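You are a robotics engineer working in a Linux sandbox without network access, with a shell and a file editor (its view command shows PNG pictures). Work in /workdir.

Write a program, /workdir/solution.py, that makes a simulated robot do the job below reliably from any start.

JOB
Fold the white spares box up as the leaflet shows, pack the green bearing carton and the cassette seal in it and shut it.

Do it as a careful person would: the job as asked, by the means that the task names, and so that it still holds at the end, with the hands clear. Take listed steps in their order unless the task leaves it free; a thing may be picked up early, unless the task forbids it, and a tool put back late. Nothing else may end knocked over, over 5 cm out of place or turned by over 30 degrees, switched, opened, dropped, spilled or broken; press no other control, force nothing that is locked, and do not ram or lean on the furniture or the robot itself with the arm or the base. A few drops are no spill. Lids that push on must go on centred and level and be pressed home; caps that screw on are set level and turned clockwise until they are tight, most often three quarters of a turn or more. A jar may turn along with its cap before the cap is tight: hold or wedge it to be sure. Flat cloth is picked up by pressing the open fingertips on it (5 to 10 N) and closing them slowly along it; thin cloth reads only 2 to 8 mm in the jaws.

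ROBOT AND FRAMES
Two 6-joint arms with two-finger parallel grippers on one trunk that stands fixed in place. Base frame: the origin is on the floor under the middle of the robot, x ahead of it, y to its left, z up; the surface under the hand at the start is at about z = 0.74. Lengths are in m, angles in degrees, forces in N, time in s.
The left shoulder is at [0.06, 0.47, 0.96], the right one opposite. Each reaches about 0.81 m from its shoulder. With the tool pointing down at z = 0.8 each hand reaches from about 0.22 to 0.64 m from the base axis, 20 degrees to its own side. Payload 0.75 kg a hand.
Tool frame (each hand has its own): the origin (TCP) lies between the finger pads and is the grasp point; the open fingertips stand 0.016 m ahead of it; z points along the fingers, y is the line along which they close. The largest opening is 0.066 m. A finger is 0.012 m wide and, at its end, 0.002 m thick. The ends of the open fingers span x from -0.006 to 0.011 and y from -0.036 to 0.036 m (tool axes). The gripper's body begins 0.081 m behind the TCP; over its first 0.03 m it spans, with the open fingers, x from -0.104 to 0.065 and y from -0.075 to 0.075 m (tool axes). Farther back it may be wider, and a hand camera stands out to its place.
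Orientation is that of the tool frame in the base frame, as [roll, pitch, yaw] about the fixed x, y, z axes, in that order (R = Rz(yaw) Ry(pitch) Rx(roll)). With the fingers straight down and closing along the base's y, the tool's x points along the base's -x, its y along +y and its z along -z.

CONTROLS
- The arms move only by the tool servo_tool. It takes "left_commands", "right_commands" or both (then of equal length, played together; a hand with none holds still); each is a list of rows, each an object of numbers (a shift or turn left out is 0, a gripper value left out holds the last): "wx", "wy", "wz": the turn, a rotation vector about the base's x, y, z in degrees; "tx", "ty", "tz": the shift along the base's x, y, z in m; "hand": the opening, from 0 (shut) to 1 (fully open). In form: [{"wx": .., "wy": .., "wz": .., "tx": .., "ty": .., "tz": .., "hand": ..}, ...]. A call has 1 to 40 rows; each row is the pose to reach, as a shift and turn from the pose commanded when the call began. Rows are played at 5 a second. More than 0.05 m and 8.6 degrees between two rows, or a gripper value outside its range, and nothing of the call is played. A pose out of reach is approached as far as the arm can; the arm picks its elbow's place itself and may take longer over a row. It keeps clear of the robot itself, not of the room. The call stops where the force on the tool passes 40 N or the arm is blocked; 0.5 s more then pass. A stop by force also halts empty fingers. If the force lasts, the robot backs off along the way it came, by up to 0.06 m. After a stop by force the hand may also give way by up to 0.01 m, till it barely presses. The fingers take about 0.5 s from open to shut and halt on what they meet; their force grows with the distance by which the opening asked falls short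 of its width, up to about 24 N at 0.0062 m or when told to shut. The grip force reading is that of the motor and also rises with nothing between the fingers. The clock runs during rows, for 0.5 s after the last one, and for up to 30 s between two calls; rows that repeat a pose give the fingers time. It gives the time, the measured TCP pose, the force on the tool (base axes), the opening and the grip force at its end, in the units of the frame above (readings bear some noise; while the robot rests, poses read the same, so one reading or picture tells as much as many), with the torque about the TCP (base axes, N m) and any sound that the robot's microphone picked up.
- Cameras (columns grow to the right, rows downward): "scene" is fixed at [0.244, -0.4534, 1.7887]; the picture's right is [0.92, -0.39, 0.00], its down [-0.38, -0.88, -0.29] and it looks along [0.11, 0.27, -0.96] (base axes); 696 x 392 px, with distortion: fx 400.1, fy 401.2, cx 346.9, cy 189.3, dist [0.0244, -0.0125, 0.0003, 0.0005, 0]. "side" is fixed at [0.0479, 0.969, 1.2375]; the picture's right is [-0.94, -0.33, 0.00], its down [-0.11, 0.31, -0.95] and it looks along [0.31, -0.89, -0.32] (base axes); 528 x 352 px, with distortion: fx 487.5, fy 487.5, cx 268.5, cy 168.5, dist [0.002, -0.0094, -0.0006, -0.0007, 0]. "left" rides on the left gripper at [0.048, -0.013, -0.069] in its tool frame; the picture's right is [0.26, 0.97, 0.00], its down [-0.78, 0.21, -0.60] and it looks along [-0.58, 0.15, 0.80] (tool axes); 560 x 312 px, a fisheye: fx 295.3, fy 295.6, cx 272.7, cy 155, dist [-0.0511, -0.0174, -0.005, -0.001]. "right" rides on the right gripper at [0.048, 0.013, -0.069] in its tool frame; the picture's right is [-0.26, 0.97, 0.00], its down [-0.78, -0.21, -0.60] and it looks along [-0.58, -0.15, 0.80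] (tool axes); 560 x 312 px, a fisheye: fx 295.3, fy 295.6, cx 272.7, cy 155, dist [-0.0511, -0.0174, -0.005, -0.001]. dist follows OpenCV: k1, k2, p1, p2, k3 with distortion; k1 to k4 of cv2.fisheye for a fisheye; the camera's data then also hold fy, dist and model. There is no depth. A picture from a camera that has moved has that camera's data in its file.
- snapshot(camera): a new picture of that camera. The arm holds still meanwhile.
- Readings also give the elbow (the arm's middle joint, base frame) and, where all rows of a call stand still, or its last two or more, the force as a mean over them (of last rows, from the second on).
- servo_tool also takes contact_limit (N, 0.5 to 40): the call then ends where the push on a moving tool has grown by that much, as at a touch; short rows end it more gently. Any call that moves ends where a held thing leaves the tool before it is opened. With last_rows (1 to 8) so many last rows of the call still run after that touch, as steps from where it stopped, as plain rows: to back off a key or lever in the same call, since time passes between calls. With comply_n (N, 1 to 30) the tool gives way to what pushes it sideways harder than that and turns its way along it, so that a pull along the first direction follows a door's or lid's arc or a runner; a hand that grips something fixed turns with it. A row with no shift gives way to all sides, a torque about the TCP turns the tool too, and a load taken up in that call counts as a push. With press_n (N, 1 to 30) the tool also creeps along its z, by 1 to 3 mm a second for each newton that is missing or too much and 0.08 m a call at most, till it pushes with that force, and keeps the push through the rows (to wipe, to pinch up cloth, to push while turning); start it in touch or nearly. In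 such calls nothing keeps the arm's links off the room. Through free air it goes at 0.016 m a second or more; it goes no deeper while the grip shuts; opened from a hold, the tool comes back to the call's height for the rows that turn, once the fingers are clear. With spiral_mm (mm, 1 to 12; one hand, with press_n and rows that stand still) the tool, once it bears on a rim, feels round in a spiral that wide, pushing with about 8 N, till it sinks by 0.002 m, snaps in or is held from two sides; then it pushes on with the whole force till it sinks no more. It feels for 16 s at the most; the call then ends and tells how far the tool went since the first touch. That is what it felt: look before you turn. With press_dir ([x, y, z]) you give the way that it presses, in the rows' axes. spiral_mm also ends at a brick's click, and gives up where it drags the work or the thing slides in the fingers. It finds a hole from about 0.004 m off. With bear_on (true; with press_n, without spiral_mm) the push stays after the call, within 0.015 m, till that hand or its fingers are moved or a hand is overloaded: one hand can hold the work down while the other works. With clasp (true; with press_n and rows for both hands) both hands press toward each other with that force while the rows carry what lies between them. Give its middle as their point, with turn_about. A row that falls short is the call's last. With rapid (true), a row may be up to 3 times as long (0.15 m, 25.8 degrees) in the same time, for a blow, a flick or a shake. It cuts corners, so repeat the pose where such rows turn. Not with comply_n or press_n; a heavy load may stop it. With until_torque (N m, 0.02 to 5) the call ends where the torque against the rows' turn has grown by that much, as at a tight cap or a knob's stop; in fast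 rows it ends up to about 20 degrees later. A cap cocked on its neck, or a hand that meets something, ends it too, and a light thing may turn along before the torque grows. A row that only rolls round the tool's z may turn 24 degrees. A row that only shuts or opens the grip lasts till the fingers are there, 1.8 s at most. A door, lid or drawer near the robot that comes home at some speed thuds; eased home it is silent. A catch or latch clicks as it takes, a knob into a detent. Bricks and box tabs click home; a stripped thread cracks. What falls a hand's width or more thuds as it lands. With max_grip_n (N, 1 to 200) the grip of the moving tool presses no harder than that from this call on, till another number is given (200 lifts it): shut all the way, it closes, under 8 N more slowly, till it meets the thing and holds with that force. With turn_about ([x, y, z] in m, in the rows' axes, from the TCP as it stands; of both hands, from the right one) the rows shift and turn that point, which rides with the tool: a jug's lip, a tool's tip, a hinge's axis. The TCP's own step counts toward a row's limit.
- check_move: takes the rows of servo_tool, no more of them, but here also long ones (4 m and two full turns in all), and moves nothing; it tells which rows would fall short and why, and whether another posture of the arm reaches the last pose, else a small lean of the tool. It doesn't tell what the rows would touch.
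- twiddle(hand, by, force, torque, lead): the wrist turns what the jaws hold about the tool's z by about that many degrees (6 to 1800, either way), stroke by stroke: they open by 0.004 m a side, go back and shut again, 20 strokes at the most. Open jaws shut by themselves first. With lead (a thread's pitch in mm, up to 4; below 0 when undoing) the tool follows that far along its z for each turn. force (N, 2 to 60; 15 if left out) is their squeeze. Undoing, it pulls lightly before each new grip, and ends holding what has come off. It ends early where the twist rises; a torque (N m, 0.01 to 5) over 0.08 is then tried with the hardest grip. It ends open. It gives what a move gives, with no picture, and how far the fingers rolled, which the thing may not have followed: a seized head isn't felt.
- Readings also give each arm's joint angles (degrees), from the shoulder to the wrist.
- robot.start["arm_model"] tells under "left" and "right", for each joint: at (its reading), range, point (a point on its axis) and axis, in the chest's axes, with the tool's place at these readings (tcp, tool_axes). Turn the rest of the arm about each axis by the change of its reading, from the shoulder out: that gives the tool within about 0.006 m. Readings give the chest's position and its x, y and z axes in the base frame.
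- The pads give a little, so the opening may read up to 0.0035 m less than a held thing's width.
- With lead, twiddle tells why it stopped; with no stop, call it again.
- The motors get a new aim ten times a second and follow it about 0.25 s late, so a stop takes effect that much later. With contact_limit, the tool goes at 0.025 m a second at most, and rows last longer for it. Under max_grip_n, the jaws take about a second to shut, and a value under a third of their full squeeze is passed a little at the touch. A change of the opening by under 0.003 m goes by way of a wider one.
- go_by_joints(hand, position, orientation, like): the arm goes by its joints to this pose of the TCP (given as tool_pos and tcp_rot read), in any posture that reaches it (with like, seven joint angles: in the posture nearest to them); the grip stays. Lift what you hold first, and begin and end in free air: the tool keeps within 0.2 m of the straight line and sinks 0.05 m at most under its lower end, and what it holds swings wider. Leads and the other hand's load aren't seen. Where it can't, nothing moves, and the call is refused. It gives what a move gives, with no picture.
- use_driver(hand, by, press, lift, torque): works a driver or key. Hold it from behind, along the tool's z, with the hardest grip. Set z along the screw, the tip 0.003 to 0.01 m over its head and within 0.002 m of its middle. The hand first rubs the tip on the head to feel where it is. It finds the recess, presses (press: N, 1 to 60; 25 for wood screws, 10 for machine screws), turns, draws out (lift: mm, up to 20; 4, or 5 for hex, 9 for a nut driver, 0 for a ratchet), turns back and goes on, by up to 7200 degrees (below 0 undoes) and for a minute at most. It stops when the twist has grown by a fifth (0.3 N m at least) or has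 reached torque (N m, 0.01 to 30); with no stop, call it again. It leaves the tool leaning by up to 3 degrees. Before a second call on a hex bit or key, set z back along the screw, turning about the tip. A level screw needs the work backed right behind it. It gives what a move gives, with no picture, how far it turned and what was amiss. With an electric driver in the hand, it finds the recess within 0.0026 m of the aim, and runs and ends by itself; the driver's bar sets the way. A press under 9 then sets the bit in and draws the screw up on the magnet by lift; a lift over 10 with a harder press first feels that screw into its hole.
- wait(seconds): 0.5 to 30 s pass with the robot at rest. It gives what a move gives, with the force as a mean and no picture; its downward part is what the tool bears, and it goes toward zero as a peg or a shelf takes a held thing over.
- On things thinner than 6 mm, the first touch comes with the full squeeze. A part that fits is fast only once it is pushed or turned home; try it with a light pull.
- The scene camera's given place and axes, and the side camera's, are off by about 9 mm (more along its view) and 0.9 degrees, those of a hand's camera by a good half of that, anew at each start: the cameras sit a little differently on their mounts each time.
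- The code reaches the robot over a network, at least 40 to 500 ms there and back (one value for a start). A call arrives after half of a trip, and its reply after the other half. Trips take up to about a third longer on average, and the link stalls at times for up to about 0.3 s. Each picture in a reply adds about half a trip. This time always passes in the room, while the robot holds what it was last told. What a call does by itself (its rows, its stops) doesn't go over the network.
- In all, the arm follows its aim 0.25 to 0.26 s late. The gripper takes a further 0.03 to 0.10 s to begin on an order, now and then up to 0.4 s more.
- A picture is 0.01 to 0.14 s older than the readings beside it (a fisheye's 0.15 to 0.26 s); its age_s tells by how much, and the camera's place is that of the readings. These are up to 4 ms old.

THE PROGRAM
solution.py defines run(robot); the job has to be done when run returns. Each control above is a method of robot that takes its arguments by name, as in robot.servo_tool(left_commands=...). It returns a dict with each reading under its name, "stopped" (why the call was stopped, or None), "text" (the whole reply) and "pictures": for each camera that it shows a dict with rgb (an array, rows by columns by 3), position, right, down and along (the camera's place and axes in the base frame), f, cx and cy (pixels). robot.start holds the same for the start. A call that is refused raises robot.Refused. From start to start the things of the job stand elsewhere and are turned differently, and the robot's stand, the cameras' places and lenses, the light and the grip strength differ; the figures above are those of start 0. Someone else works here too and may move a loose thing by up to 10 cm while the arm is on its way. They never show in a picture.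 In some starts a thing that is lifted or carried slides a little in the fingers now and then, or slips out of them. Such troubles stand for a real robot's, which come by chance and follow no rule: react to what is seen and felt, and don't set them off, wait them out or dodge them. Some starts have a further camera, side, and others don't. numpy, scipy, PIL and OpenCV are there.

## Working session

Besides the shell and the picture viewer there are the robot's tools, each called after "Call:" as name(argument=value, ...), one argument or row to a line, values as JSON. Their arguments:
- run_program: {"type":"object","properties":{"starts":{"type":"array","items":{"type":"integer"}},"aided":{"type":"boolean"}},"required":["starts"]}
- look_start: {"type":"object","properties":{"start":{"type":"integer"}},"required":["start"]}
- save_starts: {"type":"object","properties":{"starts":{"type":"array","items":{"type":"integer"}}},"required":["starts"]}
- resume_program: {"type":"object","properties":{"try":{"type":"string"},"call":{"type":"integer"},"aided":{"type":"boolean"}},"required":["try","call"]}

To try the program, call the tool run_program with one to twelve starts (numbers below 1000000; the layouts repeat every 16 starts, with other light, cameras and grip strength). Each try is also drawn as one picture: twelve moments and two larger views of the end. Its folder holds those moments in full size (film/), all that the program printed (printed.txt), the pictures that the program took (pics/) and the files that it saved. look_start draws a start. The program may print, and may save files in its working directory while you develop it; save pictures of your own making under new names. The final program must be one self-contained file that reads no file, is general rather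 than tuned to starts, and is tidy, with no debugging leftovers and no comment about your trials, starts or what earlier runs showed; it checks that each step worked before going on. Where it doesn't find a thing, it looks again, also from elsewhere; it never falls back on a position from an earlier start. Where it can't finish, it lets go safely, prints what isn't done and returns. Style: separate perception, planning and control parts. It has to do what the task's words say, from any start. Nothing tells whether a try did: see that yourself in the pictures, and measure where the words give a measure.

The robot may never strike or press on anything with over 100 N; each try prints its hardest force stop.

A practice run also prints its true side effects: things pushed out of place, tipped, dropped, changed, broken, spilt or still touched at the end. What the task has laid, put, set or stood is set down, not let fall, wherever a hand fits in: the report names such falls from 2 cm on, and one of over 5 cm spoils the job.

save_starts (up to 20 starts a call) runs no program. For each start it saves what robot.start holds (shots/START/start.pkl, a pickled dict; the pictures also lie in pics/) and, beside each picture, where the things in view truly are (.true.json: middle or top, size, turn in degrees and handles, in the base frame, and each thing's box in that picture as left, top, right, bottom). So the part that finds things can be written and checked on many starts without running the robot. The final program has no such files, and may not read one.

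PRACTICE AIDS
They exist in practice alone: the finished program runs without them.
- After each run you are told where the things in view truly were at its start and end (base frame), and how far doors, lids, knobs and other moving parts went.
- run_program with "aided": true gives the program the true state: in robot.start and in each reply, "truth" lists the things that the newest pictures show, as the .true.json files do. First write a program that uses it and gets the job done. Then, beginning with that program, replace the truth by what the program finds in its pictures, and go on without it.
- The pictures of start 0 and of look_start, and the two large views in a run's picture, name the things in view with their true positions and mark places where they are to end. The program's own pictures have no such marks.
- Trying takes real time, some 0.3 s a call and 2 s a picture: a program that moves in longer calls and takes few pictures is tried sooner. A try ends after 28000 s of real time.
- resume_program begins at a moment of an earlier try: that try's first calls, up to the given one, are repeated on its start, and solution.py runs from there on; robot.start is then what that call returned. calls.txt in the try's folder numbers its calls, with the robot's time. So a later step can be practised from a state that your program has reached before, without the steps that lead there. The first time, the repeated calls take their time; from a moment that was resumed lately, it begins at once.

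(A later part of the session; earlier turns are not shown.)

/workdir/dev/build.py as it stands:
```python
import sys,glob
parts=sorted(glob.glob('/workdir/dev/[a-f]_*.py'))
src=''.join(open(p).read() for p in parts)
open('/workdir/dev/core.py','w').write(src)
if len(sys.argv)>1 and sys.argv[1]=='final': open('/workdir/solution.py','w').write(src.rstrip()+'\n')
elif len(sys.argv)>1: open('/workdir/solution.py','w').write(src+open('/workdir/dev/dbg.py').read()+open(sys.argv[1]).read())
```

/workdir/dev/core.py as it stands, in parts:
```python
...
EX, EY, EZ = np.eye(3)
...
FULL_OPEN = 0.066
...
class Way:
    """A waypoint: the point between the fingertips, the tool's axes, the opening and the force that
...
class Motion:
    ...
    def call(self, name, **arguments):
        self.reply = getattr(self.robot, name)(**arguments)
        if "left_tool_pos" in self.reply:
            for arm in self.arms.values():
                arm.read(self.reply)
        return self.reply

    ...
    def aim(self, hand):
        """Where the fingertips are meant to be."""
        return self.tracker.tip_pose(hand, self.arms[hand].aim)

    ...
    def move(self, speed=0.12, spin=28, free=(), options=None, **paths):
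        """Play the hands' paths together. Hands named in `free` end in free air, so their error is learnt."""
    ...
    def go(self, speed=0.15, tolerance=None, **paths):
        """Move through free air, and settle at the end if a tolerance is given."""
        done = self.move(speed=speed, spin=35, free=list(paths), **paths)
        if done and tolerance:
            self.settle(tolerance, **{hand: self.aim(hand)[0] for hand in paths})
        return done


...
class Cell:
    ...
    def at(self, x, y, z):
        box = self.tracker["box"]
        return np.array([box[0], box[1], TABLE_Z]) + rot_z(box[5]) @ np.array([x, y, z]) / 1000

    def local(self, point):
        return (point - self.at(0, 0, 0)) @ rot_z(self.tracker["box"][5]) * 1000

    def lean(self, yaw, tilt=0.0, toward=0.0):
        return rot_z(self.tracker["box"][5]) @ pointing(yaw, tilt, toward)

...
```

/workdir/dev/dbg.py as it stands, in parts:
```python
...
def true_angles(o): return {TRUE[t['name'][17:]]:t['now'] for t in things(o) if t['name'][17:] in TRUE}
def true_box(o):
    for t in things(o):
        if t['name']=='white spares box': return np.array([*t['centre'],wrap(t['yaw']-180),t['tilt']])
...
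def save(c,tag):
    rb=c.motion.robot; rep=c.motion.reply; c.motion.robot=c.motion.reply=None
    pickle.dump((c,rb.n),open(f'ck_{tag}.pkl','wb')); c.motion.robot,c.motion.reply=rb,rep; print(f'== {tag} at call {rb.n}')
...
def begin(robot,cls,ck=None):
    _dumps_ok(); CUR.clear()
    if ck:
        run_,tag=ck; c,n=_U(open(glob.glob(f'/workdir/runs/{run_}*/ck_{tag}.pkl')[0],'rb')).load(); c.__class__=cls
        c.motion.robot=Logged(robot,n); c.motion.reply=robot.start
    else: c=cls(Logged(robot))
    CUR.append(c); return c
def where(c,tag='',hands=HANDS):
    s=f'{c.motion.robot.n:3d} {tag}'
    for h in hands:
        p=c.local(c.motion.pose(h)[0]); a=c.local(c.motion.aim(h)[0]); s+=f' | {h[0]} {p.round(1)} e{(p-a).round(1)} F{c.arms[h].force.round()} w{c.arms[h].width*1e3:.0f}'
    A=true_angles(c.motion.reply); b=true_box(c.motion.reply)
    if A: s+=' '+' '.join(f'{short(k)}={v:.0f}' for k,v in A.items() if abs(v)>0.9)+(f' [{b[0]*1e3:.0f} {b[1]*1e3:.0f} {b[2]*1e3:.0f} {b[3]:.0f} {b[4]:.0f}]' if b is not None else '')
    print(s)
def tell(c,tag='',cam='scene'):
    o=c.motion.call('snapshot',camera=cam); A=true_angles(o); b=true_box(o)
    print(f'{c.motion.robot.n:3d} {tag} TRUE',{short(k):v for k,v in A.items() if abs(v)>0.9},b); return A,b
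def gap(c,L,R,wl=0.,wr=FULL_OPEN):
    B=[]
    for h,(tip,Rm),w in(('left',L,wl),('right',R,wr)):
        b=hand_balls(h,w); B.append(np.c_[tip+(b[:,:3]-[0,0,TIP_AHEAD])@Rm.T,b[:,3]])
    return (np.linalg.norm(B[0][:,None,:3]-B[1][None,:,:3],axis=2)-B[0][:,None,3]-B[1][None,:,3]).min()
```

Call:
resume_program(
  try="011_start7",
  call=16,
  aided=true,
)

```text
start 7: the program ran to its end; ended at 90 s after 24 calls; force stops 0; side effects: none; picture: runs/012_start7/film.png
truly, at the start (base frame, m): white spares box middle [0.389, -0.094, 0.741], turned 180.0 degrees; green bearing carton middle [0.58, 0.174, 0.754], turned 51.0 degrees; white spares box inside top [0.389, -0.096, 0.743], turned 180.0 degrees; cassette seal middle [0.509, 0.238, 0.752], turned -132.0 degrees; teal t-shirt middle [0.423, 0.552, 0.794], its own corners (two of the hem, then the upper outer ends) [[0.483, 0.559, 0.746], [0.472, 0.585, 0.745], [0.504, 0.553, 0.758], [0.461, 0.648, 0.783]], the middle of its top edge [0.403, 0.602, 0.848], 10% lying open; white spares box right side middle [0.267, -0.093, 0.741], turned to 0.0 degrees (shut 90.0, open 0.0); white spares box right back ear middle [0.267, -0.219, 0.741], turned to 0.0 degrees (shut 90.0, open 0.0); white spares box back wall middle [0.388, -0.221, 0.741], turned to -0.0 degrees (shut 90.0, open 0.0); white spares box right front ear middle [0.269, 0.034, 0.741], turned to -0.0 degrees (shut 90.0, open 0.0); white spares box front wall middle [0.39, 0.033, 0.741], turned to -0.0 degrees (shut 90.0, open 0.0); white spares box left side middle [0.511, -0.095, 0.741], turned to 0.0 degrees (shut 90.0, open 0.0); white spares box left back ear middle [0.51, -0.221, 0.741], turned to 0.0 degrees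 (shut 90.0, open 0.0); white spares box right lid wing middle [0.275, -0.345, 0.741], turned to 0.0 degrees (shut 90.0, open 0.0); white spares box lid middle [0.387, -0.342, 0.741], turned to 0.0 degrees (shut 90.0, open 0.0); grey laundry tote middle [0.53, 0.54, 0.782], turned 180.0 degrees; white spares box wall top middle [0.39, 0.061, 0.741], turned to -0.0 degrees (shut 90.0, open 0.0)
truly, at the end (base frame, m): white spares box middle [0.363, -0.097, 0.741], turned -180.0 degrees; green bearing carton middle [0.58, 0.174, 0.754], turned 51.0 degrees; white spares box inside top [0.363, -0.098, 0.743], turned -180.0 degrees; cassette seal middle [0.509, 0.238, 0.752], turned -132.0 degrees; white spares box left side middle [0.485, -0.096, 0.742], turned to 0.2 degrees (shut 90.0, open 0.0); white spares box left back ear middle [0.485, -0.222, 0.742], turned to 0.2 degrees (shut 90.0, open 0.0); white spares box back wall middle [0.364, -0.223, 0.742], turned to 0.0 degrees (shut 90.0, open 0.0); white spares box left front ear middle [0.484, 0.032, 0.742], turned to 0.2 degrees (shut 90.0, open 0.0); white spares box front wall middle [0.362, 0.03, 0.742], turned to 0.1 degrees (shut 90.0, open 0.0); white spares box wall top middle [0.362, 0.059, 0.742], turned to -0.0 degrees (shut 90.0, open 0.0); white spares box right side middle [0.241, -0.098, 0.742], turned to 0.3 degrees (shut 90.0, open 0.0); white spares box inner wall middle [0.362, 0.086, 0.742], turned to -0.0 degrees (shut 90.0, open 0.0); white spares box right back ear middle [0.243, -0.224, 0.742], turned to 0.2 degrees (shut 90.0, open 0.0); white spares box right front ear middle [0.241, 0.03, 0.742], turned to 0.4 degrees (shut 90.0, open 0.0); white spares box left lid wing middle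 [0.477, -0.347, 0.742], turned to 0.0 degrees (shut 90.0, open 0.0); white spares box lid middle [0.365, -0.345, 0.742], turned to -0.0 degrees (shut 90.0, open 0.0)
truly, parts that move: white spares box right side turns from 90 (shut) to 0 (open) degrees: 0 at the start, 0 to 0.3 on the way, 0.3 at the end; white spares box right back ear turns from 90 (shut) to 0 (open) degrees: 0 at the start, 0 to 0.2 on the way, 0.2 at the end; white spares box back wall turns from 90 (shut) to 0 (open) degrees: -0 at the start, -0 to 0.1 on the way, 0 at the end; white spares box right front ear turns from 90 (shut) to 0 (open) degrees: -0 at the start, -0 to 0.4 on the way, 0.4 at the end; white spares box front wall turns from 90 (shut) to 0 (open) degrees: -0 at the start, -0 to 0.3 on the way, 0.1 at the end; white spares box left side turns from 90 (shut) to 0 (open) degrees: 0 at the start, 0 to 0.6 on the way, 0.2 at the end; white spares box left back ear turns from 90 (shut) to 0 (open) degrees: 0 at the start, 0 to 0.2 on the way, 0.2 at the end; white spares box right lid wing turns from 90 (shut) to 0 (open) degrees: 0 at the start, 0 to 0 on the way, 0 at the end
 17  TRUE {} [ 0.389 -0.094  0.741  0.     0.   ]
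 22 go | r [117.3 -20.   12. ] e[-0.7 -0.  -1.5] F[2. 1. 3.] w66  [389 -94 741 0 0]
 23 touch | r [117.1 -21.3   2.3] e[-0.9 -1.3  1.7] F[-7. -4. 25.] w66  [389 -94 741 0 0]
 24  TRUE {} [ 0.389 -0.094  0.741  0.     0.   ]
 25  TRUE {} [ 0.389 -0.094  0.741  0.     0.   ]
 26 pinch | r [115.2 -21.2   2. ] e[-2.7 -1.2  1.5] F[-0.  1. 26.] w61  [390 -94 741 0 0]
4.0
== down at call 26
 27 0 | r [114.9 -21.3   3.7] e[-2.6 -1.3  1.7] F[8. 7. 9.] w60  [390 -94 741 0 0]
 28 3 | r [110.8 -20.2   4.7] e[-6.2 -0.2  1.1] F[ 4.  4. 12.] w46  [393 -93 741 -1 0]
 29 6 | r [103.7 -19.9   5.1] e[-5.9  0.1  0.7] F[ 4.  4. 10.] w24  [397 -92 741 -1 0]
 30 10 | r [ 94.9 -20.    3.7] e[-3.8 -0.  -0.3] F[7. 8. 8.] w0  [401 -92 741 -1 0]
 31 15 | r [ 89.3 -22.9   3.7] e[ 2.3 -2.9  1.7] F[10.  7.  8.] w0  [396 -94 741 -1 0]
 32 20 | r [ 88.  -23.1   3.6] e[ 1.  -3.1  1.6] F[9. 8. 9.] w0  [395 -94 741 -1 0]
 33 30 | r [ 88.4 -23.4   3.7] e[ 1.4 -3.4  1.7] F[9. 7. 8.] w0  [395 -94 741 -1 0]
 34 40 | r [ 87.9 -23.2   3.5] e[ 0.9 -3.2  1.5] F[ 3.  2. 20.] w0  [394 -95 741 -1 0]
 35  TRUE {} [ 0.394 -0.095  0.741 -1.     0.   ]
 36  TRUE {} [ 0.394 -0.095  0.741 -1.     0.   ]
 37 open | r [108.7 -25.   26. ] e[21.7 -5.  24. ] F[ 3. -1. 21.] w64  [391 -95 741 -1 0]
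 38 up | r [ 49.9 -22.   45.8] e[ 1.5 -2.  -2.1] F[ 5.  6. -7.] w66  [363 -97 741 0 0]
 40  TRUE {} [ 0.363 -0.097  0.741  0.     0.   ]
```

```bash
cd /workdir; cat > tmp/x.py <<'E'
def run(robot):
    c=begin(robot,Cell,('011','cal')); m=c.motion; tr=c.tracker
    tell(c); Y=-20
    def pose(xi,z,phi,w):
        R=c.lean(90,phi,0); y=R[:,1]*np.sign(R[0,1]); return c.at(xi,Y,z)+y*w/2,R
    m.go(right=[Way(*pose(85,100,-2.5,.066),FULL_OPEN),Way(*pose(85,15,-2.5,.066))],tolerance=.001); where(c,'go',['right'])
    m.move(speed=.04,right=[Way(*pose(85,2,-2.5,.066)),Way(push=-20*EZ)]); where(c,'touch',['right'])
    m.move(speed=.04,options=dict(max_grip_n=16),right=[Way(width=0.)]+[Way()]*4); where(c,'pinch',['right']); print(m.reply['right_grasp_force'])
    save(c,'down')
    for phi in(-1.5,-.5,.5,1.5,3,6,10,15,20,30,40):
        w=c.arms['right'].width
        if w<.04: break
        m.move(speed=.04,spin=15,right=[Way(*pose(87,2,phi,w))]); where(c,f'{phi}',['right']); print('     ',true_angles(m.reply).get('far'),m.reply['right_width'],m.reply['right_grasp_force'],m.reply['right_torque'],m.reply['right_tcp_rot'])
    tell(c,cam='right'); tell(c)
    m.move(speed=.04,options=dict(max_grip_n=200),right=[Way(width=FULL_OPEN),Way(),Way(push=0*EZ)]); where(c,'open',['right'])
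    m.move(speed=.04,right=[Way(m.aim('right')[0]-m.aim('right')[1][:,2]*.06)]); where(c,'up',['right'])
    m.call('wait',seconds=10); tell(c)
E
python dev/build.py tmp/x.py
```

```text
(no output)
```

Call:
resume_program(
  try="011_start7",
  call=16,
  aided=true,
)

```text
start 7: the program ran to its end; ended at 82 s after 21 calls; force stops 0; side effects: none; picture: runs/013_start7/film.png
truly, at the start (base frame, m): white spares box middle [0.389, -0.094, 0.741], turned 180.0 degrees; green bearing carton middle [0.58, 0.174, 0.754], turned 51.0 degrees; white spares box inside top [0.389, -0.096, 0.743], turned 180.0 degrees; cassette seal middle [0.509, 0.238, 0.752], turned -132.0 degrees; teal t-shirt middle [0.423, 0.552, 0.794], its own corners (two of the hem, then the upper outer ends) [[0.483, 0.559, 0.746], [0.472, 0.585, 0.745], [0.504, 0.553, 0.758], [0.461, 0.648, 0.783]], the middle of its top edge [0.403, 0.602, 0.848], 10% lying open; white spares box right side middle [0.267, -0.093, 0.741], turned to 0.0 degrees (shut 90.0, open 0.0); white spares box right back ear middle [0.267, -0.219, 0.741], turned to 0.0 degrees (shut 90.0, open 0.0); white spares box back wall middle [0.388, -0.221, 0.741], turned to -0.0 degrees (shut 90.0, open 0.0); white spares box right front ear middle [0.269, 0.034, 0.741], turned to -0.0 degrees (shut 90.0, open 0.0); white spares box front wall middle [0.39, 0.033, 0.741], turned to -0.0 degrees (shut 90.0, open 0.0); white spares box left side middle [0.511, -0.095, 0.741], turned to 0.0 degrees (shut 90.0, open 0.0); white spares box left back ear middle [0.51, -0.221, 0.741], turned to 0.0 degrees (shut 90.0, open 0.0); white spares box right lid wing middle [0.275, -0.345, 0.741],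 turned to 0.0 degrees (shut 90.0, open 0.0); white spares box lid middle [0.387, -0.342, 0.741], turned to 0.0 degrees (shut 90.0, open 0.0); grey laundry tote middle [0.53, 0.54, 0.782], turned 180.0 degrees; white spares box wall top middle [0.39, 0.061, 0.741], turned to -0.0 degrees (shut 90.0, open 0.0)
truly, at the end (base frame, m): white spares box middle [0.382, -0.096, 0.741], turned -180.0 degrees; green bearing carton middle [0.58, 0.174, 0.754], turned 51.0 degrees; white spares box inside top [0.382, -0.098, 0.743], turned -180.0 degrees; cassette seal middle [0.509, 0.238, 0.752], turned -132.0 degrees; white spares box left side middle [0.504, -0.096, 0.742], turned to 0.4 degrees (shut 90.0, open 0.0); white spares box left back ear middle [0.503, -0.222, 0.742], turned to 0.3 degrees (shut 90.0, open 0.0); white spares box left front ear middle [0.503, 0.032, 0.742], turned to 0.2 degrees (shut 90.0, open 0.0); white spares box back wall middle [0.382, -0.223, 0.742], turned to 0.0 degrees (shut 90.0, open 0.0); white spares box front wall middle [0.382, 0.031, 0.742], turned to 0.4 degrees (shut 90.0, open 0.0); white spares box wall top middle [0.382, 0.059, 0.742], turned to -0.0 degrees (shut 90.0, open 0.0); white spares box right side middle [0.26, -0.096, 0.741], turned to -0.0 degrees (shut 90.0, open 0.0); white spares box inner wall middle [0.382, 0.087, 0.742], turned to -0.0 degrees (shut 90.0, open 0.0); white spares box left lid wing middle [0.494, -0.348, 0.742], turned to 0.0 degrees (shut 90.0, open 0.0); box leaflet middle [0.746, -0.161, 0.873], turned -89.0 degrees; white spares box right back ear middle [0.261, -0.222, 0.742], turned to 0.0 degrees (shut 90.0, open 0.0); white spares box lid middle [0.382, -0.344, 0.742], turned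 to -0.0 degrees (shut 90.0, open 0.0)
truly, parts that move: white spares box right side turns from 90 (shut) to 0 (open) degrees: 0 at the start, 0 to 0 on the way, -0 at the end; white spares box right back ear turns from 90 (shut) to 0 (open) degrees: 0 at the start, 0 to 0.1 on the way, 0 at the end; white spares box back wall turns from 90 (shut) to 0 (open) degrees: -0 at the start, -0 to 0.1 on the way, 0 at the end; white spares box right front ear turns from 90 (shut) to 0 (open) degrees: -0 at the start, -0 to 0.2 on the way, 0.2 at the end; white spares box front wall turns from 90 (shut) to 0 (open) degrees: -0 at the start, -0 to 0.4 on the way, 0.4 at the end; white spares box left side turns from 90 (shut) to 0 (open) degrees: 0 at the start, 0 to 6 on the way, 0.4 at the end; white spares box left back ear turns from 90 (shut) to 0 (open) degrees: 0 at the start, 0 to 0.3 on the way, 0.3 at the end; white spares box right lid wing turns from 90 (shut) to 0 (open) degrees: 0 at the start, 0 to 0 on the way, 0 at the end
 17  TRUE {} [ 0.389 -0.094  0.741  0.     0.   ]
 22 go | r [117.3 -20.   12. ] e[-0.7 -0.  -1.5] F[2. 1. 3.] w66  [389 -94 741 0 0]
 23 touch | r [117.  -21.2   2.4] e[-1.  -1.2  1.8] F[-2. -0. 34.] w66  [389 -94 741 0 0]
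 24 pinch | r [114.7 -21.3   2.1] e[-3.3 -1.3  1.6] F[-4. -2. 33.] w60  [390 -94 741 0 0]
15.7
== down at call 24
 25 -1.5 | r [114.7 -21.2   3.1] e[-2.4 -1.2  1.9] F[ 7.  7. 18.] w60 far=2 [390 -94 741 0 0]
      1.6 0.06 14.7 [-0.01, 0.79, -0.07] [177.4, 1.3, -90.9]
 26 -0.5 | r [114.6 -21.3   3.7] e[-2.4 -1.3  1.9] F[ 9.  9. 17.] w60 far=3 [390 -94 741 0 0]
      2.6 0.06 14.1 [-0.09, 0.72, -0.04] [178.2, 1.5, -90.9]
 27 0.5 | r [114.5 -21.2   4.2] e[-2.5 -1.2  1.9] F[ 9.  6. 17.] w60 far=4 [390 -94 741 0 0]
      3.8 0.06 13.5 [-0.06, 0.8, 0.04] [179.2, 1.8, -91.0]
 28 1.5 | r [114.5 -21.2   4.6] e[-2.5 -1.2  1.8] F[ 9.  9. 16.] w60 far=5 [390 -94 741 0 0]
      4.7 0.06 14.0 [-0.02, 0.73, 0.03] [180.0, 1.5, -91.0]
 29 3 | r [114.4 -21.3   5. ] e[-2.6 -1.3  1.4] F[ 9.  7. 16.] w60 far=6 [390 -94 741 0 0]
      6.0 0.06 14.2 [-0.03, 0.76, 0.05] [-178.9, 1.6, -91.1]
 30 6 | r [107.9 -21.2   5.2] e[-8.9 -1.2  0.1] F[-0. -1. 21.] w41  [390 -94 741 0 0]
      0.3 0.0408 2.3 [-0.07, 0.43, 0.09] [-176.8, 1.4, -91.4]
 31 10 | r [ 96.4 -20.1   4.4] e[-10.7  -0.1  -1.2] F[-2.  1. 21.] w10  [394 -93 742 0 0]
      0.3 0.01 2.3 [-0.1, 0.33, 0.02] [-173.5, 1.7, -92.2]
 32  TRUE {} [ 0.395 -0.092  0.741  0.     0.   ]
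 33  TRUE {} [ 0.396 -0.092  0.741  0.     0.   ]
 34 open | r [108.4 -23.7  10. ] e[ 1.3 -3.7  4.4] F[2. 1. 0.] w66  [382 -96 741 0 0]
 35 up | r [ 95.3 -22.   63.1] e[-1.4 -2.  -1.5] F[ 9.  7. -4.] w66  [382 -96 741 0 0]
 37  TRUE {} [ 0.382 -0.096  0.741  0.     0.   ]
```

```bash
cd /workdir; cat > tmp/x.py <<'E'
def run(robot):
    c=begin(robot,Cell,('011','cal')); m=c.motion; tr=c.tracker
    tell(c)
    Rl=c.lean(0,50,-90); Rr=c.lean(60,15,60)
    def low(x,y,z,R,w=.066):
        v=R[:,1]*np.sign(R[2,1]); return c.at(x,y,z)+v*w/2
    m.go(left=[Way(low(0,215,120,Rl),Rl,FULL_OPEN),Way(low(0,215,15,Rl))],right=[Way(c.at(0,20,120),Rr,0.),Way(c.at(0,20,20))],tolerance=.001); where(c,'go')
    print('gap',gap(c,m.pose('left'),m.pose('right'),.066,0))
    m.move(speed=.04,right=[Way(c.at(0,20,3)),Way(push=-15*EZ)]); where(c,'touch',['right'])
    tell(c)
    def st(tag): 
        t,R=m.pose('left'); v=R[:,1]*np.sign(R[2,1]); print('      low',c.local(t-v*.033).round(1),end=' '); where(c,tag,['left'])
    for f in (4,12):
        m.move(speed=.04,left=[Way(low(0,215,1,Rl)),Way(push=-f*EZ)]); st('down')
        for y in(208,204,200,196,192,186):
            m.move(speed=.04,left=[Way(low(0,y,1,Rl))]); st(y)
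        tell(c,cam='left'); tell(c)
        if sum(true_angles(m.reply).values())>4: break
        m.move(speed=.04,left=[Way(push=0*EZ),Way(low(0,215,12,Rl))])
    save(c,'under')
    m.move(speed=.04,left=[Way(push=0*EZ)])
    for y,z in((186,8),(184,16),(178,30),(165,45),(150,60),(130,70),(110,75),(90,70),(130,70),(190,70)):
        m.move(speed=.04,left=[Way(low(0,y,z,Rl))]); st((y,z))
    tell(c)
    m.call('wait',seconds=10); tell(c)
E
python dev/build.py tmp/x.py
```

```text
(no output)
```

Call:
resume_program(
  try="011_start7",
  call=16,
  aided=true,
)

```text
start 7: the program ran to its end; ended at 99 s after 40 calls; force stops 1, the hardest at 42 N; side effects: spares box is still touched; picture: runs/014_start7/film.png
truly, at the start (base frame, m): white spares box middle [0.389, -0.094, 0.741], turned 180.0 degrees; green bearing carton middle [0.58, 0.174, 0.754], turned 51.0 degrees; white spares box inside top [0.389, -0.096, 0.743], turned 180.0 degrees; cassette seal middle [0.509, 0.238, 0.752], turned -132.0 degrees; teal t-shirt middle [0.423, 0.552, 0.794], its own corners (two of the hem, then the upper outer ends) [[0.483, 0.559, 0.746], [0.472, 0.585, 0.745], [0.504, 0.553, 0.758], [0.461, 0.648, 0.783]], the middle of its top edge [0.403, 0.602, 0.848], 10% lying open; white spares box right side middle [0.267, -0.093, 0.741], turned to 0.0 degrees (shut 90.0, open 0.0); white spares box right back ear middle [0.267, -0.219, 0.741], turned to 0.0 degrees (shut 90.0, open 0.0); white spares box back wall middle [0.388, -0.221, 0.741], turned to -0.0 degrees (shut 90.0, open 0.0); white spares box right front ear middle [0.269, 0.034, 0.741], turned to -0.0 degrees (shut 90.0, open 0.0); white spares box front wall middle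 [0.39, 0.033, 0.741], turned to -0.0 degrees (shut 90.0, open 0.0); white spares box left side middle [0.511, -0.095, 0.741], turned to 0.0 degrees (shut 90.0, open 0.0); white spares box left back ear middle [0.51, -0.221, 0.741], turned to 0.0 degrees (shut 90.0, open 0.0); white spares box right lid wing middle [0.275, -0.345, 0.741], turned to 0.0 degrees (shut 90.0, open 0.0); white spares box lid middle [0.387, -0.342, 0.741], turned to 0.0 degrees (shut 90.0, open 0.0); grey laundry tote middle [0.53, 0.54, 0.782], turned 180.0 degrees; white spares box wall top middle [0.39, 0.061, 0.741], turned to -0.0 degrees (shut 90.0, open 0.0)
truly, at the end (base frame, m): white spares box middle [0.393, -0.111, 0.741], turned 179.0 degrees; green bearing carton middle [0.58, 0.174, 0.754], turned 51.0 degrees; white spares box inside top [0.393, -0.112, 0.743], turned 179.0 degrees; cassette seal middle [0.509, 0.238, 0.752], turned -132.0 degrees; white spares box front wall middle [0.395, 0.016, 0.742], turned to 0.0 degrees (shut 90.0, open 0.0); white spares box inner wall middle [0.396, 0.072, 0.742], turned to -0.0 degrees (shut 90.0, open 0.0); white spares box wall top middle [0.395, 0.044, 0.742], turned to 0.0 degrees (shut 90.0, open 0.0); white spares box right side middle [0.271, -0.109, 0.742], turned to 0.0 degrees (shut 90.0, open 0.0); white spares box left side middle [0.514, -0.113, 0.742], turned to 0.0 degrees (shut 90.0, open 0.0); white spares box right front ear middle [0.273, 0.019, 0.742], turned to 0.0 degrees (shut 90.0, open 0.0); white spares box left front ear middle [0.516, 0.015, 0.742], turned to 0.0 degrees (shut 90.0, open 0.0); white spares box back wall middle [0.39, -0.237, 0.741], turned to 0.0 degrees (shut 90.0, open 0.0); white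 spares box right back ear middle [0.269, -0.235, 0.742], turned to 0.0 degrees (shut 90.0, open 0.0); white spares box left back ear middle [0.512, -0.239, 0.742], turned to 0.0 degrees (shut 90.0, open 0.0); blue order tray middle [0.545, 0.206, 0.746], turned 48.0 degrees; white spares box lid middle [0.388, -0.359, 0.741], turned to -0.0 degrees (shut 90.0, open 0.0)
truly, parts that move: white spares box right side turns from 90 (shut) to 0 (open) degrees: 0 at the start, 0 to 0 on the way, 0 at the end; white spares box right back ear turns from 90 (shut) to 0 (open) degrees: 0 at the start, 0 to 0 on the way, 0 at the end; white spares box back wall turns from 90 (shut) to 0 (open) degrees: -0 at the start, -0 to -0 on the way, 0 at the end; white spares box right front ear turns from 90 (shut) to 0 (open) degrees: -0 at the start, -0 to -0 on the way, 0 at the end; white spares box front wall turns from 90 (shut) to 0 (open) degrees: -0 at the start, -0 to 0.3 on the way, 0 at the end; white spares box left side turns from 90 (shut) to 0 (open) degrees: 0 at the start, 0 to 0 on the way, 0 at the end; white spares box left back ear turns from 90 (shut) to 0 (open) degrees: 0 at the start, 0 to 0 on the way, 0 at the end; white spares box right lid wing turns from 90 (shut) to 0 (open) degrees: 0 at the start, 0 to 0 on the way, 0 at the end
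9  24.6] e[ 0.1  8.1 -1.7] F[-10.  11.  32.] w63  [390 -96 741 -1 0]
   ! 35 stopped in row 1 (left hand): the force on the tool passed its limit at 42 N (the readings are from after the stop); the commanded pose is now the measured one ['stops so far: 1, the hardest at 42 N', 'stopped in row 1 (left hand): the force on the tool passed its limit at 42 N (the readings are from after the stop); the commanded pose is now the measured one']
      low [  0.5 216.3   1.1]  35 204 | l [  0.  194.2  25.6] e[0. 0. 0.] F[-3.  2.  4.] w66  [390 -96 741 -1 0]
      low [  7.5 208.7   1.3]  36 200 | l [  7.6 186.4  25.6] e[ 7.6  7.6 -0.6] F[-7. 10. 10.] w66  [390 -96 741 -1 0]
      low [  8.8 205.9   1.4]  37 196 | l [  8.7 183.7  25.8] e[ 8.7  8.9 -0.5] F[-5. 11. 10.] w66  [390 -96 741 -1 0]
      low [  9.4 200.5   1.8]  38 192 | l [  9.2 178.3  26.2] e[ 9.2  7.5 -0.1] F[-4.  5.  5.] w66  [390 -99 741 -1 0]
      low [  7.3 192.6   1.6]  39 186 | l [  6.8 170.3  26. ] e[ 6.8  5.5 -0.2] F[-5.  6.  7.] w66  [389 -107 741 -1 0]
 40  TRUE {} [ 0.389 -0.107  0.741 -1.     0.   ]
 41  TRUE {} [ 0.389 -0.108  0.741 -1.     0.   ]
== under at call 42
      low [  0.9 187.9   5.3]  44 (186, 8) | l [  0.3 165.7  29.6] e[ 0.3  0.9 -3.6] F[-5.  5.  3.] w66  [389 -108 741 -1 0]
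      low [  2.1 186.7  13.9]  45 (184, 16) | l [  1.6 164.4  38.2] e[ 1.6  1.6 -3. ] F[ 0.  0. -6.] w66  [389 -108 741 -1 0]
      low [  2.  180.3  28.7]  46 (178, 30) | l [  1.2 158.1  53. ] e[ 1.2  1.3 -2.2] F[ 1.  1. -5.] w66  [389 -108 741 -1 0]
      low [  1.1 167.5  43.7]  47 (165, 45) | l [  0.4 145.1  67.9] e[ 0.4  1.3 -2.3] F[ 0.  1. -6.] w66  [389 -108 741 -1 0]
      low [  0.1 152.1  59.4]  48 (150, 60) | l [ -0.5 129.9  83.8] e[-0.5  1.1 -1.5] F[ 1. -1. -6.] w66  [389 -108 741 -1 0]
      low [  0.9 132.4  68.1]  49 (130, 70) | l [  0.2 110.3  92.6] e[ 0.2  1.5 -2.7] F[-5.  6.  3.] w66  [389 -108 741 -1 0]
      low [  7.4 118.5  71.6]  50 (110, 75) | l [ 7.1 96.3 96. ] e[ 7.1  7.5 -4.3] F[-7. 10.  2.] w66  [390 -109 741 -1 0]
      low [-0.1 92.5 68.6]  51 (90, 70) | l [-1.  70.4 93. ] e[-1.   1.6 -2.2] F[-8. 10.  4.] w66  [393 -111 741 -1 0]
      low [  0.2 132.1  68. ]  52 (130, 70) | l [ -0.4 110.   92.5] e[-0.4  1.2 -2.8] F[ 7. -6. -5.] w66  [393 -111 741 -1 0]
      low [  0.5 191.8  67.4]  53 (190, 70) | l [ -0.1 169.6  91.8] e[-0.1  0.8 -3.4] F[ 7. -5. -4.] w66  [393 -111 741 -1 0]
 54  TRUE {} [ 0.393 -0.111  0.741 -1.     0.   ]
 56  TRUE {} [ 0.393 -0.111  0.741 -1.     0.   ]
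```

```bash
cd /workdir; cut -c1-200 runs/014_start7/printed.txt | head -22; ls runs/014_start7/pics; python - <<'E'
import cv2,glob,numpy as np
P=sorted(glob.glob('runs/014_start7/pics/*left.png'))[-2:]
def g(i): return (255*(i/255.)**0.6).astype(np.uint8)
cv2.imwrite('tmp/a.png',np.vstack([cv2.resize(g(cv2.imread(i)),None,fx=1.8,fy=1.8,interpolation=cv2.INTER_CUBIC) for i in P]))
E
```

```text
 17  TRUE {} [ 0.389 -0.094  0.741  0.     0.   ]
 20 go | l [  0.2 193.8  40.9] e[0.2 0.  0.6] F[ 7. -4. -6.] w66 | r [ 0.5 20.  20.5] e[ 0.5 -0.   0.5] F[ 8.  7. -5.] w0  [389 -94 741 0 0]
gap 0.09269488920912897
 21 touch | r [-2.1 20.6  5.9] e[-2.1  0.6  2.9] F[-2. -1. 21.] w0  [389 -94 741 0 0]
 22  TRUE {} [ 0.389 -0.094  0.741  0.     0.   ]
      low [  0.  215.8   0.9]  23 down | l [ -0.2 194.4  26. ] e[-0.2  0.6 -0.3] F[-6.  4. 13.] w65  [389 -94 741 0 0]
      low [  0.7 215.2   1. ]  24 208 | l [  1.  193.7  26. ] e[ 1.   6.9 -0.3] F[-14.  15.  20.] w65  [389 -94 741 0 0]
      low [  3.2 213.3   1.1]  25 204 | l [  3.7 191.8  26.1] e[ 3.7  9.  -0.2] F[-13.  16.  21.] w65  [389 -94 741 0 0]
      low [  5.4 211.6   1.2]  26 200 | l [  5.9 190.   26.2] e[ 5.9 11.2 -0.1] F[-12.  14.  18.] w65  [389 -94 741 0 0]
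      low [  7.7 208.9   1. ]  27 196 | l [  8.2 187.4  26. ] e[ 8.2 12.6 -0.3] F[-10.  14.  18.] w65  [389 -94 741 0 0]
      low [  9.  207.4   1.2]  28 192 | l [  9.5 185.9  26.2] e[ 9.5 15.1 -0.1] F[-10.  16.  20.] w65  [389 -94 741 0 0]
      low [ 10.9 205.1   1.2]  29 186 | l [ 11.7 183.5  26.1] e[11.7 18.7 -0.1] F[-16.  24.  24.] w65  [389 -95 741 -1 0]
 30  TRUE {} [ 0.389 -0.095  0.741 -1.     0.   ]
 31  TRUE {} [ 0.389 -0.095  0.741 -1.     0.   ]
      low [  0.8 217.    0.1]  33 down | l [ -0.5 195.2  24.9] e[-0.5  1.4 -1.4] F[-1. -2. 20.] w63  [390 -96 741 -1 0]
      low [  1.  216.9   0. ]  34 208 | l [  0.1 194.9  24.6] e[ 0.1  8.1 -1.7] F[-10.  11.  32.] w63  [390 -96 741 -1 0]
   ! 35 stopped in row 1 (left hand): the force on the tool passed its limit at 42 N (the readings are from after the stop); the commanded pose is now the measured one ['stops so far: 1, the hardest a
      low [  0.5 216.3   1.1]  35 204 | l [  0.  194.2  25.6] e[0. 0. 0.] F[-3.  2.  4.] w66  [390 -96 741 -1 0]
      low [  7.5 208.7   1.3]  36 200 | l [  7.6 186.4  25.6] e[ 7.6  7.6 -0.6] F[-7. 10. 10.] w66  [390 -96 741 -1 0]
      low [  8.8 205.9   1.4]  37 196 | l [  8.7 183.7  25.8] e[ 8.7  8.9 -0.5] F[-5. 11. 10.] w66  [390 -96 741 -1 0]
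      low [  9.4 200.5   1.8]  38 192 | l [  9.2 178.3  26.2] e[ 9.2  7.5 -0.1] F[-4.  5.  5.] w66  [390 -99 741 -1 0]
      low [  7.3 192.6   1.6]  39 186 | l [  6.8 170.3  26. ] e[ 6.8  5.5 -0.2] F[-5.  6.  7.] w66  [389 -107 741 -1 0]
023_scene.json
023_scene.png
029_scene.json
029_scene.png
038_left.json
038_left.png
039_scene.json
039_scene.png
050_left.json
050_left.png
051_scene.json
051_scene.png
067_scene.json
067_scene.png
070_scene.json
070_scene.png
```

View /workdir/tmp/a.png

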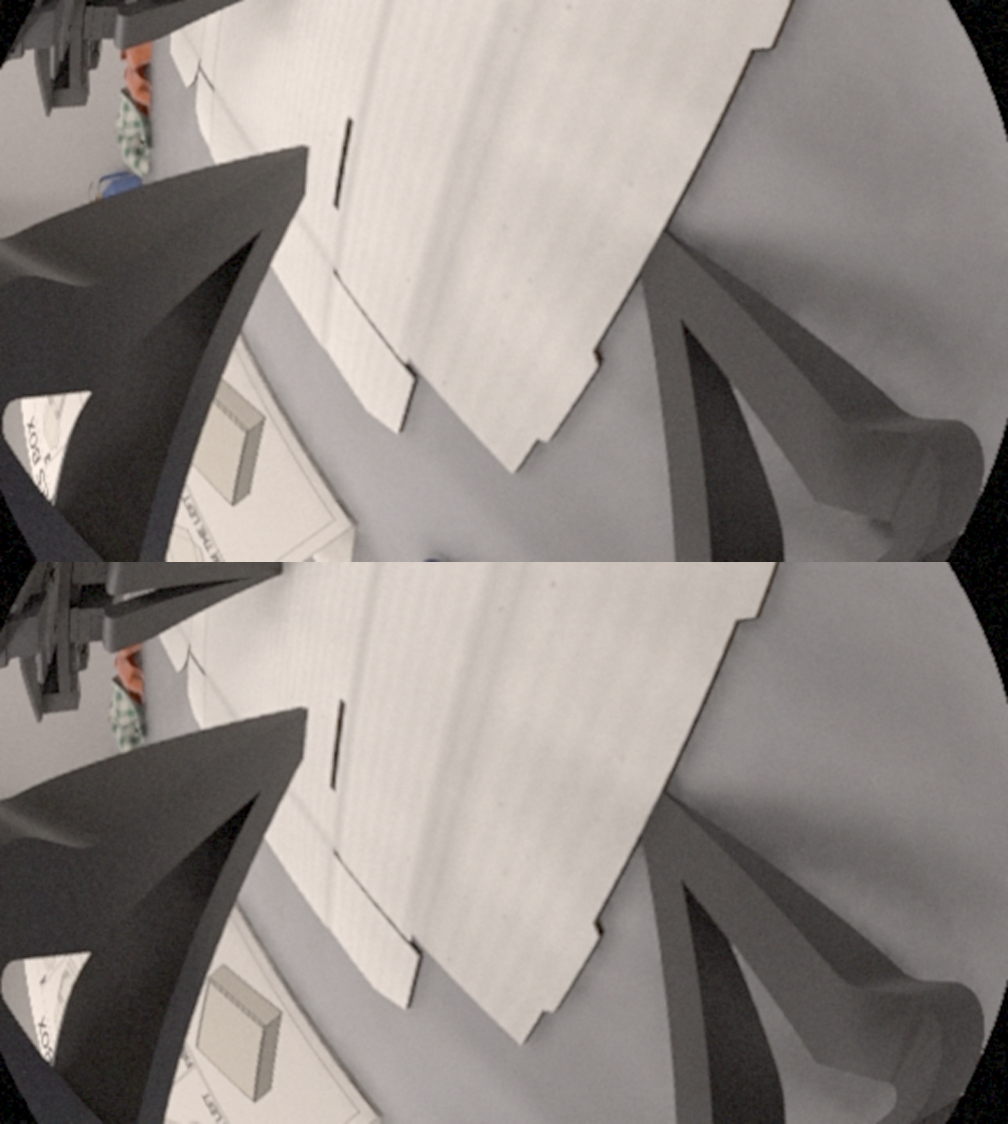

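```bash
cd /workdir; cat > tmp/x.py <<'E'
def run(robot):
    c=begin(robot,Cell,('008','cal')); m=c.motion; tr=c.tracker
    tell(c)
    Rl=c.lean(-50,35,-55); Rr=c.lean(-90,16,0); Y=-50
    m.go(right=[Way(c.at(-120,-150,150),c.lean(0))])
    def tipfor(x,z,R): 
        y=R[:,1]*np.sign(R[0,1]); return c.at(x,Y,z)+y*0.033
    m.go(left=[Way(c.at(20,20,120),Rl,0.0),Way(c.at(20,20,20))],right=[Way(tipfor(-168,120,Rr),Rr,FULL_OPEN),Way(tipfor(-168,25,Rr))],tolerance=.001); where(c,'go')
    print('gap',gap(c,m.pose('left'),m.pose('right')),gap(c,m.pose('left'),(tipfor(-80,40,Rr),Rr)))
    m.move(speed=.04,left=[Way(c.at(20,20,8)),Way(push=-12*EZ),Way(c.at(3,20,8))]); where(c,'drag',['left'])
    tell(c); b=true_box(m.reply); tr.x[0]=b[0]+.003; tr.x[1]=b[1]+.003; tr.x[5]=b[3]
    m.move(speed=.04,right=[Way(tipfor(-156,20,Rr)),Way(tipfor(-156,-10,Rr))]); where(c,'below',['right'])
    tell(c,cam='right'); tell(c)
    save(c,'down')
    for x,z in((-149,-10),(-145,-10),(-144,-7),(-143,-4),(-142,0),(-140,4),(-137,8),(-133,14),(-125,22),(-112,30),(-96,36),(-85,36),(-120,36),(-150,36)):
        m.move(speed=.04,right=[Way(tipfor(x,z,Rr))]); where(c,f'{x},{z}',['right'])
    tell(c)
    m.call('wait',seconds=10); tell(c); tell(c,cam='side')
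E
python dev/build.py tmp/x.py
```

```text
(no output)
```

Call:
resume_program(
  try="008_start12",
  call=16,
  aided=true,
)

```text
start 12: the program ran to its end; ended at 72 s after 29 calls; force stops 0; side effects: spares box is still touched; picture: runs/015_start12/film.png
truly, at the start (base frame, m): white spares box middle [0.446, -0.098, 0.741], turned -178.0 degrees; green bearing carton middle [0.545, 0.205, 0.754], turned 103.0 degrees; white spares box inside top [0.446, -0.1, 0.743], turned -178.0 degrees; cassette seal middle [0.45, 0.188, 0.752], turned -80.0 degrees; white spares box right side middle [0.325, -0.102, 0.741], turned to 0.0 degrees (shut 90.0, open 0.0); white spares box right back ear middle [0.329, -0.228, 0.741], turned to 0.0 degrees (shut 90.0, open 0.0); white spares box back wall middle [0.45, -0.225, 0.741], turned to -0.0 degrees (shut 90.0, open 0.0); white spares box inner wall middle [0.441, 0.085, 0.741], turned to 0.0 degrees (shut 90.0, open 0.0); blue order tray middle [0.497, 0.196, 0.746], turned 100.0 degrees; white spares box wall top middle [0.442, 0.057, 0.741], turned to -0.0 degrees (shut 90.0, open 0.0); white spares box front wall middle [0.442, 0.028, 0.741], turned to -0.0 degrees (shut 90.0, open 0.0); white spares box right front ear middle [0.321, 0.025, 0.741], turned to -0.0 degrees (shut 90.0, open 0.0); white spares box left side middle [0.568, -0.094, 0.741], turned to 0.0 degrees (shut 90.0, open 0.0); white spares box left back ear middle [0.572, -0.221, 0.741], turned to 0.0 degrees (shut 90.0, open 0.0); white spares box right lid wing middle [0.343, -0.353, 0.741], turned to 0.0 degrees (shut 90.0, open 0.0); white spares box lid middle [0.454, -0.346, 0.741], turned to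 0.0 degrees (shut 90.0, open 0.0)
truly, at the end (base frame, m): white spares box middle [0.459, -0.081, 0.741], turned -174.0 degrees; green bearing carton middle [0.545, 0.205, 0.754], turned 103.0 degrees; white spares box inside top [0.459, -0.083, 0.743], turned -174.0 degrees; cassette seal middle [0.45, 0.188, 0.752], turned -80.0 degrees; white spares box right side middle [0.34, -0.094, 0.752], turned to 23.5 degrees (shut 90.0, open 0.0); white spares box right back ear middle [0.355, -0.22, 0.751], turned to 0.1 degrees (shut 90.0, open 0.0); white spares box front wall middle [0.445, 0.045, 0.742], turned to 0.2 degrees (shut 90.0, open 0.0); white spares box left side middle [0.58, -0.068, 0.742], turned to 1.1 degrees (shut 90.0, open 0.0); white spares box wall top middle [0.442, 0.073, 0.742], turned to -0.0 degrees (shut 90.0, open 0.0); white spares box back wall middle [0.473, -0.207, 0.741], turned to 0.0 degrees (shut 90.0, open 0.0); white spares box right front ear middle [0.326, 0.032, 0.751], turned to 0.0 degrees (shut 90.0, open 0.0); white spares box inner wall middle [0.439, 0.101, 0.742], turned to -0.0 degrees (shut 90.0, open 0.0); white spares box left front ear middle [0.566, 0.059, 0.742], turned to 0.0 degrees (shut 90.0, open 0.0); white spares box left back ear middle [0.594, -0.193, 0.742], turned to 0.1 degrees (shut 90.0, open 0.0); white spares box right lid wing middle [0.376, -0.344, 0.742], turned to 0.0 degrees (shut 90.0, open 0.0); white spares box lid middle [0.487, -0.328, 0.741], turned to -0.0 degrees (shut 90.0, open 0.0)
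truly, parts that move: white spares box right side turns from 90 (shut) to 0 (open) degrees: 0 at the start, 0 to 53.4 on the way, 23.5 at the end; white spares box right back ear turns from 90 (shut) to 0 (open) degrees: 0 at the start, 0 to 0.2 on the way, 0.1 at the end; white spares box back wall turns from 90 (shut) to 0 (open) degrees: -0 at the start, -0 to 0.1 on the way, 0 at the end; white spares box inner wall turns from 90 (shut) to 0 (open) degrees: 0 at the start, 0 to 0 on the way, -0 at the end; white spares box wall top turns from 90 (shut) to 0 (open) degrees: -0 at the start, -0 to -0 on the way, -0 at the end; white spares box front wall turns from 90 (shut) to 0 (open) degrees: -0 at the start, -0 to 0.3 on the way, 0.2 at the end; white spares box right front ear turns from 90 (shut) to 0 (open) degrees: -0 at the start, -0 to -0 on the way, 0 at the end; white spares box left side turns from 90 (shut) to 0 (open) degrees: 0 at the start, 0 to 1.2 on the way, 1.1 at the end
 17  TRUE {} [ 0.446 -0.098  0.741  2.     0.   ]
 22 go | l [19.8 20.6 19.6] e[-0.2  0.6 -0.4] F[-8. 12.  3.] w0 | r [-136.   -50.    34.7] e[ 0.3 -0.   0.6] F[-2. -6.  2.] w66  [446 -98 741 2 0]
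gap 0.04911187338687769 -0.007051432224163455
 23 drag | l [10.1 29.7 10. ] e[7.1 9.7 2. ] F[ 10. -10.   7.] w0  [438 -90 741 2 0]
 24  TRUE {} [ 0.438 -0.09   0.741  2.     0.   ]
 25 below | r [-124.2  -51.6   -1.7] e[ 0.1 -1.3 -0.8] F[-4. -4.  3.] w66  [438 -90 741 2 0]
 26  TRUE {} [ 0.438 -0.09   0.741  2.     0.   ]
 27  TRUE {} [ 0.438 -0.09   0.741  2.     0.   ]
== down at call 27
 28 -149,-10 | r [-116.8  -49.6   -0.3] e[0.5 0.6 0.6] F[-3. -6.  2.] w66  [438 -90 741 2 0]
 29 -145,-10 | r [-113.3  -49.6   -1. ] e[-0.   0.6 -0.1] F[-4. -6.  2.] w66  [438 -90 741 2 0]
 30 -144,-7 | r [-111.5  -50.     1.6] e[ 0.8  0.2 -0.5] F[-1. -0. -6.] w66  [438 -90 741 2 0]
 31 -143,-4 | r [-111.5  -49.9    3.9] e[-0.2  0.3 -1.2] F[ 0. -0. -6.] w66  [438 -90 741 2 0]
 32 -142,0 | r [-111.5  -50.     6.8] e[-1.2  0.2 -2.3] F[-2. -1. -8.] w66 near=3 [438 -90 741 2 0]
 33 -140,4 | r [-111.6  -49.6    9.1] e[-3.3  0.6 -4. ] F[-2. -1. -9.] w66 near=5 [437 -90 741 2 0]
 34 -137,8 | r [-111.6  -49.4   12. ] e[-6.3  0.9 -5. ] F[-3. -1. -9.] w66 near=8 [437 -90 741 2 0]
 35 -133,14 | r [-111.1  -48.8   16.1] e[-9.8  1.4 -7. ] F[ -5.  -0. -10.] w66 near=12 [437 -90 742 2 0]
 36 -125,22 | r [-106.1  -49.6   22.1] e[-12.8   0.6  -9. ] F[ -7.  -2. -11.] w66 near=15 far=1 [441 -88 743 3 1]
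 37 -112,30 | r [-92.9 -49.3  30.2] e[-12.6   0.9  -8.9] F[ -7.  -2. -10.] w66 near=25 far=1 [450 -84 743 5 1]
 38 -96,36 | r [-76.1 -48.9  39.7] e[-11.8   1.3  -5.4] F[-12. -10.   0.] w66 near=42 far=1 [459 -81 741 6 0]
 39 -85,36 | r [-66.6 -43.9  41.8] e[-13.3   6.3  -3.3] F[-13.  -8.   3.] w66 near=53 far=1 [460 -81 741 6 0]
 40 -120,36 | r [-88.2 -49.3  45.1] e[ 0.1  0.9 -0. ] F[ 5.  8. -3.] w66 near=24 far=1 [460 -81 741 6 0]
 41 -150,36 | r [-118.5  -50.6   45.2] e[-0.2 -0.3  0.1] F[ 5.  8. -5.] w66 near=24 far=1 [460 -81 741 6 0]
 42  TRUE {'near': 23.5, 'far': 1.1} [ 0.46  -0.081  0.741  6.     0.   ]
 44  TRUE {'near': 23.5, 'far': 1.1} [ 0.459 -0.081  0.741  6.     0.   ]
 45  TRUE {'near': 23.5, 'far': 1.1} [ 0.459 -0.081  0.741  6.     0.   ]
```

```bash
cd /workdir; cat >> dev/dbg.py <<'E'
def sync(c,off=(0,0,0)):
    b=true_box(c.motion.reply); c.tracker.x[[0,1,5]]=b[[0,1,3]]+off
E
cat > tmp/x.py <<'E'
def run(robot):
    c=begin(robot,Cell,('015','down')); m=c.motion; tr=c.tracker; off=(.003,.003,0)
    Rl=c.lean(-50,35,-55); Rr=c.lean(-90,16,0); Y=-50
    def tipfor(x,z,R): 
        y=R[:,1]*np.sign(R[0,1]); return c.at(x,Y,z)+y*0.033
    def hold(x,y,f):
        m.move(speed=.06,left=[Way(m.pose('left')[0],push=0*EZ),Way(m.pose('left')[0]+.02*EZ),Way(c.at(x,y,25),Rl)])
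        m.move(speed=.04,left=[Way(c.at(x,y,8)),Way(push=-f*EZ)]); where(c,'hold',['left'])
    hold(-30,60,20)
    for x,z in((-146,-10),(-142,0),(-137,8),(-133,14),(-125,22),(-112,30),(-150,30)):
        m.move(speed=.04,right=[Way(tipfor(x,z,Rr))]); where(c,f'{x},{z}',['right'])
    tell(c); sync(c,off)
    m.move(right=[Way(c.at(-165,Y,50)),Way(width=0.)]); hold(40,70,20); save(c,'half')
    Rr=c.lean(-90,22,0)
    def arc(a,r=36,t=4): a=np.radians(a); return c.at(-96.5-r*np.cos(a)-t*np.sin(a),Y,1.5+r*np.sin(a)-t*np.cos(a))
    m.go(right=[Way(c.at(-150,Y,12),Rr)]); rest=22
    for top in(75,100,120,140,160,185):
        m.move(speed=.04,right=[Way(arc(a,r=36)) for a in np.linspace(rest,top,8)]); where(c,f'top {top}',['right'])
        m.move(speed=.05,right=[Way(arc(a)) for a in np.linspace(top,max(20,top-80),6)]); where(c,f'   back',['right']); rest=max(20,top-80); 
        if 'near' not in true_angles(m.reply): tell(c)
        sync(c,off)
    tell(c); m.call('wait',seconds=30); tell(c); tell(c,cam='side')
E
python dev/build.py tmp/x.py
```

```text
(no output)
```

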